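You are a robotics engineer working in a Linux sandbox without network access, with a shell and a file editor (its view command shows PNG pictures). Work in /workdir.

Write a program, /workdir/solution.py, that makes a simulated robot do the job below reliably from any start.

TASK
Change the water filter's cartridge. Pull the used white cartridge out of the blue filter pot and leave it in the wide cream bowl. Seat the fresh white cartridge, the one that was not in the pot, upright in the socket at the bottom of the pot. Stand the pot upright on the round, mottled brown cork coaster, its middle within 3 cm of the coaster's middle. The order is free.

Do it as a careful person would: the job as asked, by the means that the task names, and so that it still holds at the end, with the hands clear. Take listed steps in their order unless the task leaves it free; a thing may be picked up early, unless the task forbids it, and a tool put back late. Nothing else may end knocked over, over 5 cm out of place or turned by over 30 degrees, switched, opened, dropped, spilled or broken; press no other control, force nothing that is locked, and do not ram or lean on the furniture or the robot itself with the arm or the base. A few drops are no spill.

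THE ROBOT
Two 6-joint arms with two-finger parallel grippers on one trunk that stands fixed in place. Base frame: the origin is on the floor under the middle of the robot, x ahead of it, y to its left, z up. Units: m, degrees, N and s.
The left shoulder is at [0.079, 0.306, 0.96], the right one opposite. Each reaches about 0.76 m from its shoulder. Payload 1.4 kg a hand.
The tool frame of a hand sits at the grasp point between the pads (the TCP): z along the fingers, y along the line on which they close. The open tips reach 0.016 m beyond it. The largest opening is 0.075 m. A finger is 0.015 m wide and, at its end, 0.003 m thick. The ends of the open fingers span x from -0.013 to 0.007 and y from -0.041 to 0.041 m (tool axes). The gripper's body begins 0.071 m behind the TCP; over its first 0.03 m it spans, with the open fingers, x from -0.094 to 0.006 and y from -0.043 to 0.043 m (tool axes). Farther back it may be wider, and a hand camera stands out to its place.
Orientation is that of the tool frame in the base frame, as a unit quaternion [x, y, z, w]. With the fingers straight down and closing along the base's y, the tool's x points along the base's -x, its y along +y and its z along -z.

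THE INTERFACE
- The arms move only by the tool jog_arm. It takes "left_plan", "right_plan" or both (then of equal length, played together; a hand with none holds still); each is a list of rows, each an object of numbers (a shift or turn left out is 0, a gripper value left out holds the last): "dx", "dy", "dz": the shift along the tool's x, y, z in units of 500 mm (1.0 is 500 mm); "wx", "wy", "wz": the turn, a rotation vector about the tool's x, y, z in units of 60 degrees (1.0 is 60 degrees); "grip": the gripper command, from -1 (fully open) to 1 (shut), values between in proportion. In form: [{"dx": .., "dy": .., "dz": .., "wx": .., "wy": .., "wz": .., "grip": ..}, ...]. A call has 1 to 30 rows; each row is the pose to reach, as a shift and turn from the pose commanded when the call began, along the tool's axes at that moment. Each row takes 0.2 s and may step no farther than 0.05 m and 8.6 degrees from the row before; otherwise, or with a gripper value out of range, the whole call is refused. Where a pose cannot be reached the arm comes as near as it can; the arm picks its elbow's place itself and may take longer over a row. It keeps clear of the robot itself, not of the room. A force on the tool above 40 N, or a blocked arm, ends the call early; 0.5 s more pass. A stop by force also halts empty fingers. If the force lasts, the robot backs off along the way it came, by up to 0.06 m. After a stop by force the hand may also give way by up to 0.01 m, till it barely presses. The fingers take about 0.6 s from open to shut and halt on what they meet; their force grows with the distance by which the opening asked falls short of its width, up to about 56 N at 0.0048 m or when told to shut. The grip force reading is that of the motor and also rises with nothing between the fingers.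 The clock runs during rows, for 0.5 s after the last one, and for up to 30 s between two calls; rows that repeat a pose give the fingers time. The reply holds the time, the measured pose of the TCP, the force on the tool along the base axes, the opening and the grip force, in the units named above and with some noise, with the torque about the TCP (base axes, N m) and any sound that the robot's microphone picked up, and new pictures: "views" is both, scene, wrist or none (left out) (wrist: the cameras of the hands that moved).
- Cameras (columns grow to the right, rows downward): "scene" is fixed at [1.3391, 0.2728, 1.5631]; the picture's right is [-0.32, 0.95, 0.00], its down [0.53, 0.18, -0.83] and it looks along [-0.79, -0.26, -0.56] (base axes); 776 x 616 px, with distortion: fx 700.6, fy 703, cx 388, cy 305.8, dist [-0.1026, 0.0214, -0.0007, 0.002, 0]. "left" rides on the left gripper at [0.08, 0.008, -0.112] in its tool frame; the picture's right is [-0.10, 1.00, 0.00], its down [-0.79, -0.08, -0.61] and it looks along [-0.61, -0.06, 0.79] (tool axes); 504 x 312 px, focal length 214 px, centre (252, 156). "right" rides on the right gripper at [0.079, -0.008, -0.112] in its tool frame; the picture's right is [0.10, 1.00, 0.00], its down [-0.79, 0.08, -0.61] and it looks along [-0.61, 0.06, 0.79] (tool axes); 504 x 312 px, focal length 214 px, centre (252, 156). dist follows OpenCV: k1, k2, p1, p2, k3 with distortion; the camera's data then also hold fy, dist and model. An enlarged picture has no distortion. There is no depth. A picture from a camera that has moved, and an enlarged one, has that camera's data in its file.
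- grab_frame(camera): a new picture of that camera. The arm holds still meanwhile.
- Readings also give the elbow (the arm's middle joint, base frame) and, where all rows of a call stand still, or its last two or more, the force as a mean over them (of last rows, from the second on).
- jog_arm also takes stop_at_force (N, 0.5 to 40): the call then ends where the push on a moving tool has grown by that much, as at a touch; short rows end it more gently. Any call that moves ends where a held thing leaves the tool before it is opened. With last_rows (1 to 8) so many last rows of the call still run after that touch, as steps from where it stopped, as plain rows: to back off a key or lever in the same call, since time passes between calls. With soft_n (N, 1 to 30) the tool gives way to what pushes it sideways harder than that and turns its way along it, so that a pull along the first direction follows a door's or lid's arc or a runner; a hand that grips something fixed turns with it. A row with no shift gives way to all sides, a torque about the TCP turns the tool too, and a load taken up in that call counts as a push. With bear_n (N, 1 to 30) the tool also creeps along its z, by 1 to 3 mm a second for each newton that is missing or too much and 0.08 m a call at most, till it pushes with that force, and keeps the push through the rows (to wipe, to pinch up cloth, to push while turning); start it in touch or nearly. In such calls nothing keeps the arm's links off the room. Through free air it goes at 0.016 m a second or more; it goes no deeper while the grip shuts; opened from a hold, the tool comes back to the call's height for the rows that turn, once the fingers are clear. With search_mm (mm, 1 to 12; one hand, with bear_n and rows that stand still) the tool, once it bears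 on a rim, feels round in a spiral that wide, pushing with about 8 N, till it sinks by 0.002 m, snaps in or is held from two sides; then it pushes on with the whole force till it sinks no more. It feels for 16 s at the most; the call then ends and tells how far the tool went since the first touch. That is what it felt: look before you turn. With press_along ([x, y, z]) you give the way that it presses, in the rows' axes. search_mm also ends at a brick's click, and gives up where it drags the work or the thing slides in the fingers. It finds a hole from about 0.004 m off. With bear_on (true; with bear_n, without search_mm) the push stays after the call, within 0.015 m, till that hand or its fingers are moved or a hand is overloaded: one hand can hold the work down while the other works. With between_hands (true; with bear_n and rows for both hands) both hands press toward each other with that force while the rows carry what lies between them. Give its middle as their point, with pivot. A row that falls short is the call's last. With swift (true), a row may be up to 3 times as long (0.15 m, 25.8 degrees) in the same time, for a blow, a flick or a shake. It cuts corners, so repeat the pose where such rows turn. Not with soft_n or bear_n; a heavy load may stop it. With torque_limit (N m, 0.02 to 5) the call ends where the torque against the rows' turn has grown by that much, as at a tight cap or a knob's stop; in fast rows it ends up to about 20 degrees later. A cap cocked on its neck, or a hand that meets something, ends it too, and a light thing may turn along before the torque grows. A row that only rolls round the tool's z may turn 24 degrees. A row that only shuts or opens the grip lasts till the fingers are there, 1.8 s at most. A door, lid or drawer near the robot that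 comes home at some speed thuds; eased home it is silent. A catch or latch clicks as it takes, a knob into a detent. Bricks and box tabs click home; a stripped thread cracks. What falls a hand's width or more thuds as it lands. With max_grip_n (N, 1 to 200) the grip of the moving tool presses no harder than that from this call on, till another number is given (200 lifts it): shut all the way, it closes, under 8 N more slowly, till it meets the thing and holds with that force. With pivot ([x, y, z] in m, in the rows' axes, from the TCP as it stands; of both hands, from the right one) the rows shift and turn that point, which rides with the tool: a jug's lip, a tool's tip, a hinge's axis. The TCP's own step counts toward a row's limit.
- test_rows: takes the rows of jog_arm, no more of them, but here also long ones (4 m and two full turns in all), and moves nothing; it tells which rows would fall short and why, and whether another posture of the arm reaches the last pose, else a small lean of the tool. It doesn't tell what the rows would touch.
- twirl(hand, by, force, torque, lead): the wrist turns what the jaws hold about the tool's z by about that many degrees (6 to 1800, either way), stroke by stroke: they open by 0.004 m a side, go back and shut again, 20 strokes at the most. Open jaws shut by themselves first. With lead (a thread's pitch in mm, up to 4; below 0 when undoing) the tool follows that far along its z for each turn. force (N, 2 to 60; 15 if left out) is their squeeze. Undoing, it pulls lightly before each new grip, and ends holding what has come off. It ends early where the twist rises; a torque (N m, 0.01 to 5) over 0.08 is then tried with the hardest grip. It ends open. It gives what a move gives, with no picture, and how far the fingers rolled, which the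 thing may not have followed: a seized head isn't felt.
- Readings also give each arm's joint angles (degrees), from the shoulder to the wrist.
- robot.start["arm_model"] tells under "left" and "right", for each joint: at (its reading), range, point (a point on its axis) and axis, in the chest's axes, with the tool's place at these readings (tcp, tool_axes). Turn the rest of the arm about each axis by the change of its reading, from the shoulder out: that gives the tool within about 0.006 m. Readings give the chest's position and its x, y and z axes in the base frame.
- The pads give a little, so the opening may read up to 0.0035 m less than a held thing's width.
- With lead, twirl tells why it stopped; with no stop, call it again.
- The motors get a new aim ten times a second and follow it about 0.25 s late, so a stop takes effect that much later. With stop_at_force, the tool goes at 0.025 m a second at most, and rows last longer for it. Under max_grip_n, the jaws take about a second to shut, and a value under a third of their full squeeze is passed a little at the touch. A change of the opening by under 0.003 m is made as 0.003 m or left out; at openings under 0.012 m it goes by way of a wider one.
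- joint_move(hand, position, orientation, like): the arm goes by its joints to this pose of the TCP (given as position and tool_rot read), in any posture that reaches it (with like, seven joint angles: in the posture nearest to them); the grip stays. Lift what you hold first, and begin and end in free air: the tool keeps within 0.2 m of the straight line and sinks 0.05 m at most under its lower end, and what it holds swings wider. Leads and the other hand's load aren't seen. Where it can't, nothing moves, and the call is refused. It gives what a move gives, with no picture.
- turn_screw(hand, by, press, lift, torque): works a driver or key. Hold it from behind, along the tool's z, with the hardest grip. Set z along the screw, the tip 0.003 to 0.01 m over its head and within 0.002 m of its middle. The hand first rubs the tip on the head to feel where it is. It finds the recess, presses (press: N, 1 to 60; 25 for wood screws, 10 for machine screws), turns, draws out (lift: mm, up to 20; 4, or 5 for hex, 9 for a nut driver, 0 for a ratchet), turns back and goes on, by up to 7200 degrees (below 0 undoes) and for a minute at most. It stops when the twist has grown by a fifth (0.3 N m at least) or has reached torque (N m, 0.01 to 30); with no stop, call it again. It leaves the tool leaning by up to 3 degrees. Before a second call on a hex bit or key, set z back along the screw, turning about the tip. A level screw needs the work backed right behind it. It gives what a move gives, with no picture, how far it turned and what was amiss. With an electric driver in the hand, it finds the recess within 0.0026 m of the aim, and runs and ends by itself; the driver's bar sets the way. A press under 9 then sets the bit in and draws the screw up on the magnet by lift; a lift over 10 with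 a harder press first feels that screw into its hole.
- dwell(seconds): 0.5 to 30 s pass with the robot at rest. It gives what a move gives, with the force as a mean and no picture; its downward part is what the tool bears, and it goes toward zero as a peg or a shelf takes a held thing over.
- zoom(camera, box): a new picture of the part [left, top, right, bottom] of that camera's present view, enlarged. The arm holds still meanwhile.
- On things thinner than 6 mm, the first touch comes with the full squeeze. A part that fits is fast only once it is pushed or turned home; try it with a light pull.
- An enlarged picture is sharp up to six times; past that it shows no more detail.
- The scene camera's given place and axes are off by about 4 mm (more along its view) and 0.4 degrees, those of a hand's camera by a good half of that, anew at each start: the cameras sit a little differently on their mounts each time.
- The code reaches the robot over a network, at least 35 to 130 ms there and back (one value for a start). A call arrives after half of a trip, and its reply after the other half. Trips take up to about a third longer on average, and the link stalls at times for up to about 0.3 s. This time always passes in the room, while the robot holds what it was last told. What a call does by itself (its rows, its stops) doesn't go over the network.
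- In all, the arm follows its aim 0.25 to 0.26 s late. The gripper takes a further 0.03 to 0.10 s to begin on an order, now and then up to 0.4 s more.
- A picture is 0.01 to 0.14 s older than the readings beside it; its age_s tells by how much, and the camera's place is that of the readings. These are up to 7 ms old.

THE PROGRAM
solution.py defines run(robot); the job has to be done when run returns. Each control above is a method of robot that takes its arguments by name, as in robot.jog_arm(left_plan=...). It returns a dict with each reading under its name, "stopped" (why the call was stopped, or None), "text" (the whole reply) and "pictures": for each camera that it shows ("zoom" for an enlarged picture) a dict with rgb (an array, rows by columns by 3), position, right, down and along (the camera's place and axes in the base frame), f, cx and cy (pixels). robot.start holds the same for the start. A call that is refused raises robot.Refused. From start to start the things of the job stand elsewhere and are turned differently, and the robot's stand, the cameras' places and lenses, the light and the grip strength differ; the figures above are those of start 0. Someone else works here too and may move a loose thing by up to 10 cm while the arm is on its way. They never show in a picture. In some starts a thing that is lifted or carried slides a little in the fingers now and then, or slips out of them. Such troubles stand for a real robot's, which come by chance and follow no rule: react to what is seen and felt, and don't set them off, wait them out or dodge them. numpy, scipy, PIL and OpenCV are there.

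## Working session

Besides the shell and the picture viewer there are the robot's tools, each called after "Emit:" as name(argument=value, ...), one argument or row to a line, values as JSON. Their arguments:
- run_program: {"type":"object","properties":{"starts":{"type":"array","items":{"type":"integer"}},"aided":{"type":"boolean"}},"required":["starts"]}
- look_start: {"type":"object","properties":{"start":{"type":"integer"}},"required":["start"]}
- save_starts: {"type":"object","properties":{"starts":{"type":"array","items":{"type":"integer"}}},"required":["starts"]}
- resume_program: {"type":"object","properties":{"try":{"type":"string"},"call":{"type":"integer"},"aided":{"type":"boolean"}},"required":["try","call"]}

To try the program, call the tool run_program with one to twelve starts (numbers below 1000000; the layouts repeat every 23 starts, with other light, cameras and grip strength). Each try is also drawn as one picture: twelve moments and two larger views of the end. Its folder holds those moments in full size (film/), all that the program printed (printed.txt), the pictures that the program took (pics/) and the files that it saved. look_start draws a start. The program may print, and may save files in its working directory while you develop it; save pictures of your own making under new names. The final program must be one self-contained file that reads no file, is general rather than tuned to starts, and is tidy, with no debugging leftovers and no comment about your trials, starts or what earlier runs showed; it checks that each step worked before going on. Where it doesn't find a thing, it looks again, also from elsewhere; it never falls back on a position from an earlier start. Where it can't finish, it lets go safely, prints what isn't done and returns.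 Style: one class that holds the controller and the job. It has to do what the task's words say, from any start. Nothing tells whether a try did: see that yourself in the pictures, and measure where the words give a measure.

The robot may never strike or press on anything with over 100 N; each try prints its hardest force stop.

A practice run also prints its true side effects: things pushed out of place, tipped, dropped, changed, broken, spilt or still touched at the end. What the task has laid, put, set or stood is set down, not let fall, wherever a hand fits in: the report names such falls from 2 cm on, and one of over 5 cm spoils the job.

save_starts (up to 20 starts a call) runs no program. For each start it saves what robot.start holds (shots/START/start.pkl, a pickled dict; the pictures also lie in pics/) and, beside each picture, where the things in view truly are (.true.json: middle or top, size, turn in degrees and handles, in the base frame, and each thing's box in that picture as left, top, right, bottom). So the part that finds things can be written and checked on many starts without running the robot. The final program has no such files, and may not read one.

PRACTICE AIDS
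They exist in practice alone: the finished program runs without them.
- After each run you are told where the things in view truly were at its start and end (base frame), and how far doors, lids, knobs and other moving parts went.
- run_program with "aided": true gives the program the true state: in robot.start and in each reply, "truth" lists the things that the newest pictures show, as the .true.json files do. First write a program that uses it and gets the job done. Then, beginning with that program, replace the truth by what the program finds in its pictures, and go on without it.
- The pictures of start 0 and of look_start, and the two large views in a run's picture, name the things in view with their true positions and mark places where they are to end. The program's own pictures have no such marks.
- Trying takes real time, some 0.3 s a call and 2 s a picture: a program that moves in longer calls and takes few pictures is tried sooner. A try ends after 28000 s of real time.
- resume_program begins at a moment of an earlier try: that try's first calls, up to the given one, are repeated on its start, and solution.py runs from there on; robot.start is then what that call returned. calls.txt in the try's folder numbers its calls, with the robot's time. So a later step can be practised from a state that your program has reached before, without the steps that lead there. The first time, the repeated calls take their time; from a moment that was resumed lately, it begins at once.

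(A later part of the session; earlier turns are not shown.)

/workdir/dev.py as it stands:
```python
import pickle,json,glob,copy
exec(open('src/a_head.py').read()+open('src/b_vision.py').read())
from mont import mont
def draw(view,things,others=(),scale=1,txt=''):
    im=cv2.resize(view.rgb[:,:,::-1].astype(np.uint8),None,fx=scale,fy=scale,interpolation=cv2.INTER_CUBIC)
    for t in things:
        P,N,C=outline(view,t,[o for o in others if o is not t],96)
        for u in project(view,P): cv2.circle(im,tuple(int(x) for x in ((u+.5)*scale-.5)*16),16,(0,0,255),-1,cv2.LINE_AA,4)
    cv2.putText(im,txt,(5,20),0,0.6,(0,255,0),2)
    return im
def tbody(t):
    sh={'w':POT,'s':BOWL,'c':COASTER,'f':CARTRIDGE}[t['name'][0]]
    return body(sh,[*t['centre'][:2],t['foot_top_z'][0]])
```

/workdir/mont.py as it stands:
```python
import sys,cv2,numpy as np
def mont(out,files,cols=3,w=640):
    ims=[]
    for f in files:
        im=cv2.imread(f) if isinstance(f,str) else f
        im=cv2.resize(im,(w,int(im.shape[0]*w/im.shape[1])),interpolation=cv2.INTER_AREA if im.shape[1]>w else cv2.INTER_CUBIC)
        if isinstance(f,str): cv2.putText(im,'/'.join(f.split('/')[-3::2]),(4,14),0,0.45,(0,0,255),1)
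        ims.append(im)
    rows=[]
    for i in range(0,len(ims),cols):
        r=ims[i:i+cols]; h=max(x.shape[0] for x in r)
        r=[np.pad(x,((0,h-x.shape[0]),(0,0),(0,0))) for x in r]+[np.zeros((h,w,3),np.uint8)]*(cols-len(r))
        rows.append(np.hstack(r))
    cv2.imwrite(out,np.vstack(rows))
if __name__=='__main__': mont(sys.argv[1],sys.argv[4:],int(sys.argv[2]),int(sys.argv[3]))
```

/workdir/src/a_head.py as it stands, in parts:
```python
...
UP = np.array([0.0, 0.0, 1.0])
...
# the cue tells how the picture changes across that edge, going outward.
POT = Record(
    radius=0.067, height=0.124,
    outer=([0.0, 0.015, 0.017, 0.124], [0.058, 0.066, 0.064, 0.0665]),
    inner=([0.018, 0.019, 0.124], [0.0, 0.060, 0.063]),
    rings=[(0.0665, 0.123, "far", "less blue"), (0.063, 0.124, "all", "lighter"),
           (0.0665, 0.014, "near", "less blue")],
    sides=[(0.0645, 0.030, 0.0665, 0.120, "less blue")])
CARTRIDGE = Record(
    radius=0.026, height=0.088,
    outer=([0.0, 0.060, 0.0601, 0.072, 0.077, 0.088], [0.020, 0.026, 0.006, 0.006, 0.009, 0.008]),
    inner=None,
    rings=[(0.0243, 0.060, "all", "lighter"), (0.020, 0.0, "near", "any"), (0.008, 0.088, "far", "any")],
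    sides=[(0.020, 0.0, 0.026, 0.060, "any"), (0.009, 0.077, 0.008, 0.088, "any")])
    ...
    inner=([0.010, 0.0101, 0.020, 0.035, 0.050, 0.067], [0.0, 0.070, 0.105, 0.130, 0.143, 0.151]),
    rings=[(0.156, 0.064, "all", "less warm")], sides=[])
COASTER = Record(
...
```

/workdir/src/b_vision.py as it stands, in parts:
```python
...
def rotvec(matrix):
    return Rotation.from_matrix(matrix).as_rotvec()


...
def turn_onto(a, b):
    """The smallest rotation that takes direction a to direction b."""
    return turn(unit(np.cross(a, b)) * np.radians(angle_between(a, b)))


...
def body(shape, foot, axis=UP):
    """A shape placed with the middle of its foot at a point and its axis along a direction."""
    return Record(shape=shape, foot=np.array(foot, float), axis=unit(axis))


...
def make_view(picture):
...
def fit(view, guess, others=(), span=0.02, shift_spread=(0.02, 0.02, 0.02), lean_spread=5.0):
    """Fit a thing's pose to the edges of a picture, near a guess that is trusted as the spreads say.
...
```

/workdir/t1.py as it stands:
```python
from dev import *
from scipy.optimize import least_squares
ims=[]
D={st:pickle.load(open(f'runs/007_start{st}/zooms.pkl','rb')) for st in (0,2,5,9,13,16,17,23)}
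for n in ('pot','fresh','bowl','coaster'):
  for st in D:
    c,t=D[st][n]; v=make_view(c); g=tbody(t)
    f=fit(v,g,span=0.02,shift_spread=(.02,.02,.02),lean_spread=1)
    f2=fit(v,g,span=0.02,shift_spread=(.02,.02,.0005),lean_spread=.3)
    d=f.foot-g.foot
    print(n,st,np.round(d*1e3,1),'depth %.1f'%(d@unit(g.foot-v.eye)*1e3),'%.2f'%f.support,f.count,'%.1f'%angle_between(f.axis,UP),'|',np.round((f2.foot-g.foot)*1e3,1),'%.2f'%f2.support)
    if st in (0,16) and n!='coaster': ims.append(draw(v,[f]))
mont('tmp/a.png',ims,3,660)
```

View /workdir/tmp/a.png

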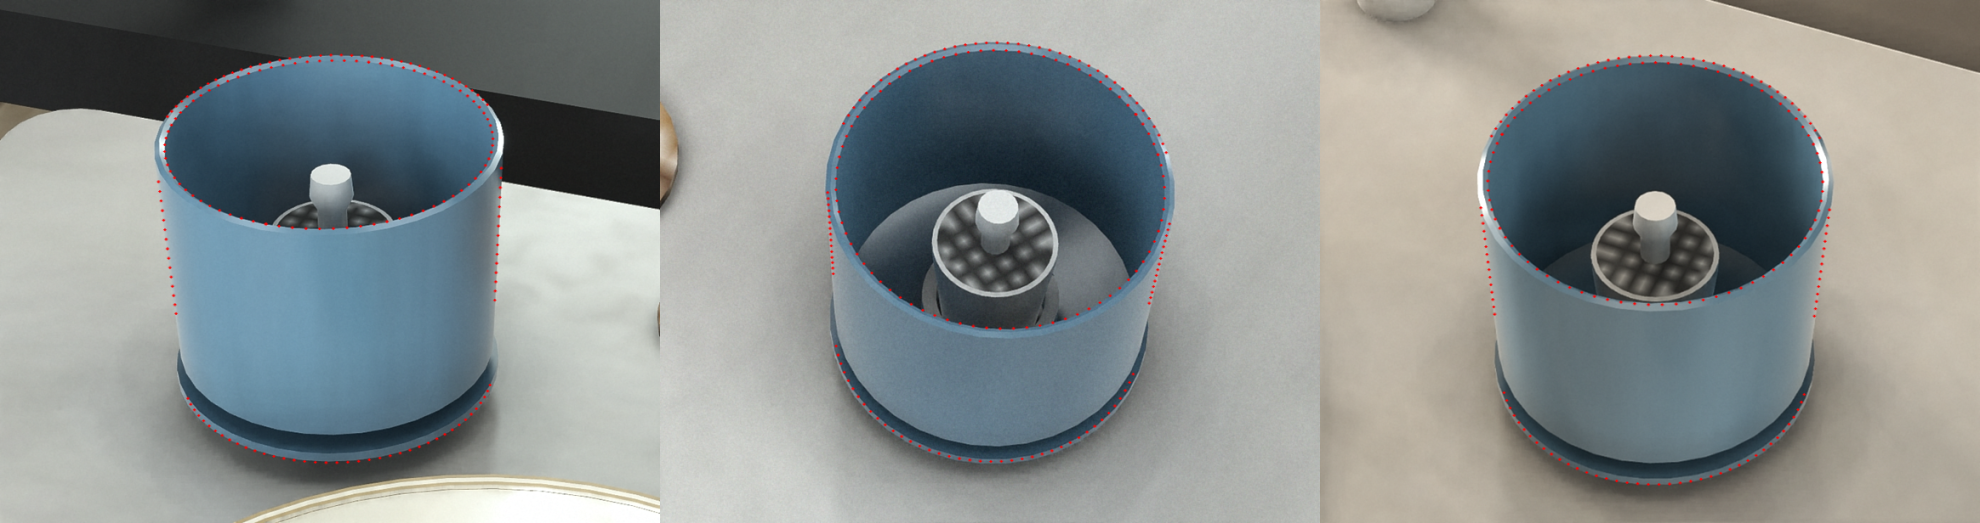

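```bash
cd /workdir; python3 - <<'EOF'
s=open('src/a_head.py').read()
a=s.index('POT = Record('); b=s.index('CARTRIDGE = Record(')
s=s[:a]+'''POT = Record(
    radius=0.070, height=0.124,
    outer=([0.0, 0.012, 0.020, 0.124], [0.058, 0.0658, 0.0655, 0.0696]),
    inner=([0.018, 0.019, 0.124], [0.0, 0.061, 0.0657]),
    rings=[(0.0693, 0.1235, "far", "less blue"), (0.0657, 0.124, "all", "lighter"),
           (0.0658, 0.0115, "near", "less blue")],
    sides=[(0.0659, 0.030, 0.0695, 0.120, "less blue")])
'''+s[b:]
s=s.replace('''rings=[(0.156, 0.064, "all", "less warm")], sides=[])''','''rings=[(0.157, 0.0665, "far", "any"), (0.158, 0.063, "near", "less warm")], sides=[])''')
open('src/a_head.py','w').write(s)
EOF
python3 t1.py | awk '{print}' | head -24
cat > t3.py <<'EOF'
from dev import *
import sys
L=pickle.load(open(sys.argv[1]+'/log.pkl','rb'))
T={t['name'][0]+('u' if t['centre'][2]>0.97 and t['name'][0]=='f' else ''):tbody(t) for t in L['start']['truth'] if 'centre' in t}
ims=[]
for i,e in enumerate(L['log']):
    h=e['h']; v=make_view(e['pic']); g=T['w']
    f=fit(v,g,span=0.03,lean_spread=6)
    p=np.array(e['read'][h+'_position']); R=Rotation.from_quat(e['read'][h+'_tool_rot']).as_matrix()
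    # correction taking the read frame to the true one (yaw about the pot unobserved)
    C=turn_onto(f.axis,UP); rim=lambda b:b.foot+b.axis*0.1
    pt=rim(g)+C@(p-rim(f))
    c=fit(v,body(CARTRIDGE,f.foot+0.02*f.axis,f.axis),[f],span=0.006,shift_spread=(.003,.003,.002),lean_spread=2)
    print(i,'tcp err',np.round((pt-p)*1e3,1),'rot',np.round(np.degrees(rotvec(C)),1),'sup %.2f %d'%(f.support,f.count),'| cart',np.round((c.foot+c.axis*.08-f.foot-f.axis*.1)*1e3,1),'%.2f %d'%(c.support,c.count),np.round(e['read'][h+'_joint angles']))
    if i<12: ims.append(draw(v,[f,c],[f],1,str(i)))
mont('tmp/a.png',ims,4,504)
EOF
python3 t3.py runs/005_start19
```

```text
pot 0 [6.  2.6 1.1] depth -5.9 0.78 220 0.1 | [4.7 2.1 0.3] 0.77
pot 2 [-3.   5.  -0.1] depth 2.6 0.88 222 0.2 | [-2.8  4.9  0. ] 0.88
pot 5 [-5.8  1.9  0.5] depth 3.0 0.75 220 0.2 | [-6.2  1.6  0.1] 0.75
pot 9 [ 6.3 -6.7 -4.2] depth 2.4 0.90 220 0.3 | [ 9.9 -2.9 -0.3] 0.82
pot 13 [-1.5  1.1 -2.1] depth 2.1 0.88 220 0.2 | [ 0.8  2.  -0.3] 0.83
pot 16 [ 0.5  1.2 -1.2] depth 1.6 0.85 222 0.4 | [-0.2  0.4 -0. ] 0.82
pot 17 [-2.9 -0.7  5.5] depth -4.6 0.92 222 0.2 | [ 0.7 -6.5  0.5] 0.77
pot 23 [-5.4 10.1  0.9] depth -8.0 0.94 222 0.6 | [-5.  9.  0.] 0.91
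fresh 0 [ 4.3  0.7 -0.3] depth -2.7 0.94 189 0.8 | [4.4 0.7 0.1] 0.95
fresh 2 [ -0.8  12.6 -11.9] depth 16.2 0.94 193 0.6 | [-2.9  6.2 -0.1] 0.94
fresh 5 [-7.9 -0.3 -3.7] depth 6.9 0.94 189 0.8 | [-5.4  1.9 -0.1] 0.97
fresh 9 [ 5.2 -8.2 -5.4] depth 6.4 0.92 189 0.9 | [ 8.8 -2.6 -0.1] 0.92
fresh 13 [-2.9  0.  -5.4] depth 5.3 0.95 189 1.0 | [ 2.2  3.5 -0.1] 0.95
fresh 16 [  5.7   4.8 -11.7] depth 13.8 0.87 199 0.8 | [ 0.4  1.  -0. ] 0.93
fresh 17 [-0.7 -3.4  3.3] depth -0.4 0.92 189 0.7 | [ 2.9 -7.4  0. ] 0.83
fresh 23 [-4.   5.  -5.9] depth -0.8 0.92 189 1.2 | [-6.9 10.2 -0. ] 0.92
bowl 0 [6.3 0.7 1.1] depth -5.0 1.00 95 0.4 | [5.4 0.7 0.1] 1.00
bowl 2 [-3.1  9.8 -2.8] depth 7.6 1.00 95 0.3 | [-3.9  6.8 -0.1] 0.96
bowl 5 [-5.4  0.8  1.2] depth 2.3 0.98 95 0.5 | [-6.2  0.8  0.4] 0.99
bowl 9 [ 6.7 -7.3 -3.8] depth 3.2 0.99 95 0.6 | [ 8.6 -5.6 -0.6] 0.92
bowl 13 [-1.4  1.1  0.3] depth 0.4 0.98 97 0.4 | [-1.7  1.  -0. ] 0.98
bowl 16 [-1.9  2.4 -0.9] depth 1.0 0.98 95 0.2 | [-2.3  1.8 -0.1] 0.99
bowl 17 [-1.8 -2.3  6.3] depth -4.7 0.95 95 0.4 | [ 3.8 -5.   0.6] 0.84
bowl 23 [-4.7  6.8  0.6] depth -5.7 0.79 97 0.3 | [-3.6  6.6  0.1] 0.98
0 tcp err [-1.9 -3.3 -5.6] rot [-0.4  3.1  0. ] sup 0.89 222 | cart [ 0.9  0.4 -0.3] 0.89 79 [  4. -10.   0.  82.  73.  90.   0.]
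1 tcp err [ 0.7 -3.4 -6.2] rot [-0.7  3.9  0. ] sup 0.90 185 | cart [ 0.7  0.2 -0.7] 0.90 119 [ 4. -3.  0. 79. 65. 90.  0.]
2 tcp err [  2.5  -3.8 -10.7] rot [-0.2  2.6  0. ] sup 0.84 121 | cart [0.4 0.1 0.1] 0.98 49 [ 4.  4.  0. 74. 57. 90. -0.]
3 tcp err [  3.4  -2.6 -10.8] rot [-0.8  3.7  0. ] sup 0.82 170 | cart [ 1.1  0.2 -0.2] 0.89 115 [ 4.  2.  0. 89. 45. 90. -0.]
4 tcp err [ 2.7 -2.3 -8.5] rot [-0.7  3.3  0. ] sup 0.75 171 | cart [ 1.   0.1 -0.4] 0.94 135 [ 4. 10.  0. 74. 60. 90. -0.]
5 tcp err [  5.   -2.1 -12.6] rot [-0.7  3.5  0. ] sup 0.86 169 | cart [-0.8 -0.   0.6] 0.90 59 [  4.  -6.   0. 103.  29.  90.   0.]
6 tcp err [  1.6  -1.3 -11.1] rot [-0.9  3.4  0. ] sup 0.89 180 | cart [0.1 0.3 0.5] 0.94 33 [  4. -22.   0. 110.  37.  90.   0.]
7 tcp err [ 2.2 -3.7 -8.9] rot [-1.6  2.9  0. ] sup 0.82 181 | cart [0.4 0.2 0.6] 0.57 53 [ 18. -15.   0.  99.  50.  90.   0.]
8 tcp err [ -0.    0.2 -10. ] rot [0.6 3.5 0. ] sup 0.88 192 | cart [0.2 0.1 0.5] 0.64 47 [-11. -14.   0.  99.  51.  90.  -0.]
9 tcp err [ 0.8 -1.5 -8. ] rot [-0.4  3.5  0. ] sup 0.90 187 | cart [0.4 0.2 0.3] 0.62 60 [ -3. -12.   0.  96.  54.  72. -19.]
10 tcp err [-0.2 -4.  -8.1] rot [-1.1  3.4  0. ] sup 0.86 188 | cart [ 0.6 -0.2  0.5] 0.56 61 [ 10. -12.   0.  96.  54. 108.  19.]
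11 tcp err [-0.3 -0.9 -9.7] rot [-0.   3.7  0. ] sup 0.89 192 | cart [ 1.   0.4 -0.3] 0.87 79 [ -3. -14.   0.  96.  54.  85.  35.]
12 tcp err [ 1.3 -1.8 -7.6] rot [-1.4  3.3  0. ] sup 0.84 193 | cart [ 1.5  0.7 -0.2] 0.95 91 [ 10. -14.   0.  96.  54.  94. -35.]
13 tcp err [ 3.2 -0.8 -9.8] rot [-0.9  3.6  0. ] sup 0.87 170 | cart [ 1.3  0.3 -0.3] 0.92 105 [ 4.  1.  0. 90. 45. 90. -0.]
14 tcp err [  3.1  -0.9 -10.1] rot [-0.9  3.6  0. ] sup 0.83 170 | cart [ 0.9  0.1 -0.2] 0.96 105 [ 4.  1.  0. 89. 45. 90. -0.]
15 tcp err [ 3.2 -1.1 -9.9] rot [-0.8  3.6  0. ] sup 0.85 170 | cart [ 0.6  0.  -0.1] 0.97 105 [ 4.  2.  0. 89. 45. 90. -0.]
16 tcp err [  3.3  -0.7 -10.2] rot [-0.9  3.7  0. ] sup 0.85 168 | cart [ 0.9  0.  -0.2] 0.93 121 [ 4.  2.  0. 89. 45. 90. -0.]
17 tcp err [  3.3  -0.7 -10.4] rot [-0.8  3.6  0. ] sup 0.85 168 | cart [ 0.9  0.  -0.2] 0.93 121 [ 4.  2.  0. 89. 45. 90. -0.]
18 tcp err [  3.4  -0.9 -10.6] rot [-0.9  3.7  0. ] sup 0.85 168 | cart [ 0.9  0.  -0.2] 0.93 121 [ 4.  2.  0. 89. 45. 90. -0.]
19 tcp err [  3.6  -0.8 -10.5] rot [-0.9  3.7  0. ] sup 0.84 169 | cart [ 1.4  0.2 -0.3] 0.89 121 [ 4.  2.  0. 89. 45. 90. -0.]
20 tcp err [  3.4  -0.9 -10.5] rot [-0.9  3.7  0. ] sup 0.82 171 | cart [ 1.3  0.2 -0.4] 0.95 111 [ 4.  2.  0. 89. 45. 90. -0.]
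21 tcp err [  3.3  -0.9 -10.5] rot [-0.8  3.7  0. ] sup 0.84 170 | cart [ 1.5  0.3 -0.4] 0.95 104 [ 4.  1.  0. 90. 45. 90. -0.]
22 tcp err [  3.2  -0.8 -10.1] rot [-0.9  3.6  0. ] sup 0.83 170 | cart [ 1.4  0.3 -0.4] 0.93 104 [ 4.  1.  0. 90. 45. 90. -0.]
23 tcp err [  3.3  -1.9 -10.2] rot [-0.8  3.6  0. ] sup 0.84 170 | cart [ 1.3  0.3 -0.3] 0.93 103 [ 4.  1.  0. 90. 45. 90. -0.]
24 tcp err [  3.3  -2.5 -10. ] rot [-0.8  3.7  0. ] sup 0.84 170 | cart [ 1.1  0.2 -0.2] 0.97 103 [ 4.  1.  0. 90. 45. 90.  0.]
25 tcp err [ 3.2 -2.7 -9.9] rot [-0.9  3.6  0. ] sup 0.85 169 | cart [ 1.4  0.3 -0.4] 0.95 105 [ 5.  1.  0. 90. 45. 90.  0.]
26 tcp err [ 3.1 -2.  -9.8] rot [-0.9  3.6  0. ] sup 0.85 169 | cart [ 1.4  0.3 -0.4] 0.95 105 [ 5.  1.  0. 90. 45. 90.  0.]
27 tcp err [ 3.  -0.7 -9.8] rot [-0.9  3.6  0. ] sup 0.83 169 | cart [ 1.2  0.2 -0.3] 0.97 105 [ 4.  1.  0. 90. 45. 90.  0.]
28 tcp err [  3.3  -0.6 -10.1] rot [-0.9  3.6  0. ] sup 0.85 169 | cart [ 1.4  0.3 -0.4] 0.95 105 [ 4.  1.  0. 90. 45. 90.  0.]
29 tcp err [  3.   -0.5 -10.1] rot [-0.9  3.7  0. ] sup 0.84 170 | cart [ 1.6  0.3 -0.4] 0.97 105 [ 4.  1.  0. 90. 45. 90.  0.]
30 tcp err [  3.3  -0.7 -10.2] rot [-0.8  3.6  0. ] sup 0.84 170 | cart [ 1.3  0.2 -0.3] 0.94 105 [ 4.  1.  0. 90. 45. 90. -0.]
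31 tcp err [  3.1  -2.8 -10.2] rot [-0.8  3.7  0. ] sup 0.85 170 | cart [ 1.2  0.3 -0.3] 0.93 105 [ 4.  1.  0. 90. 45. 90.  0.]
32 tcp err [  3.6  -2.3 -10.2] rot [-0.8  3.7  0. ] sup 0.83 168 | cart [ 0.6  0.1 -0.2] 0.93 121 [ 4.  1.  0. 88. 45. 90.  0.]
33 tcp err [  3.5  -2.2 -10.2] rot [-0.8  3.6  0. ] sup 0.84 166 | cart [ 0.5  0.  -0.1] 0.93 121 [ 4.  1.  0. 88. 46. 90.  0.]
34 tcp err [  3.5  -2.3 -10.1] rot [-0.7  3.6  0. ] sup 0.83 155 | cart [ 0.9  0.1 -0.3] 0.95 106 [ 4.  1.  0. 87. 46. 90.  0.]
35 tcp err [ 3.5 -2.2 -9.9] rot [-0.8  3.6  0. ] sup 0.83 155 | cart [ 1.   0.2 -0.3] 0.96 106 [ 4.  1.  0. 87. 46. 90.  0.]
36 tcp err [  3.5  -2.3 -10. ] rot [-0.7  3.7  0. ] sup 0.84 168 | cart [ 0.6  0.  -0.2] 0.93 121 [ 4.  1.  0. 88. 46. 90.  0.]
37 tcp err [  3.4  -2.  -10.2] rot [-0.8  3.7  0. ] sup 0.86 168 | cart [ 1.1  0.1 -0.2] 0.92 119 [ 4.  1.  0. 89. 45. 90.  0.]
38 tcp err [  3.3  -2.1 -10.4] rot [-0.9  3.6  0. ] sup 0.83 170 | cart [ 1.5  0.4 -0.4] 0.93 107 [ 4.  1.  0. 90. 44. 90.  0.]
39 tcp err [  3.5  -2.4 -10.3] rot [-0.9  3.6  0. ] sup 0.80 172 | cart [ 1.5  0.4 -0.3] 0.94 100 [ 4.  1.  0. 90. 44. 90.  0.]
```

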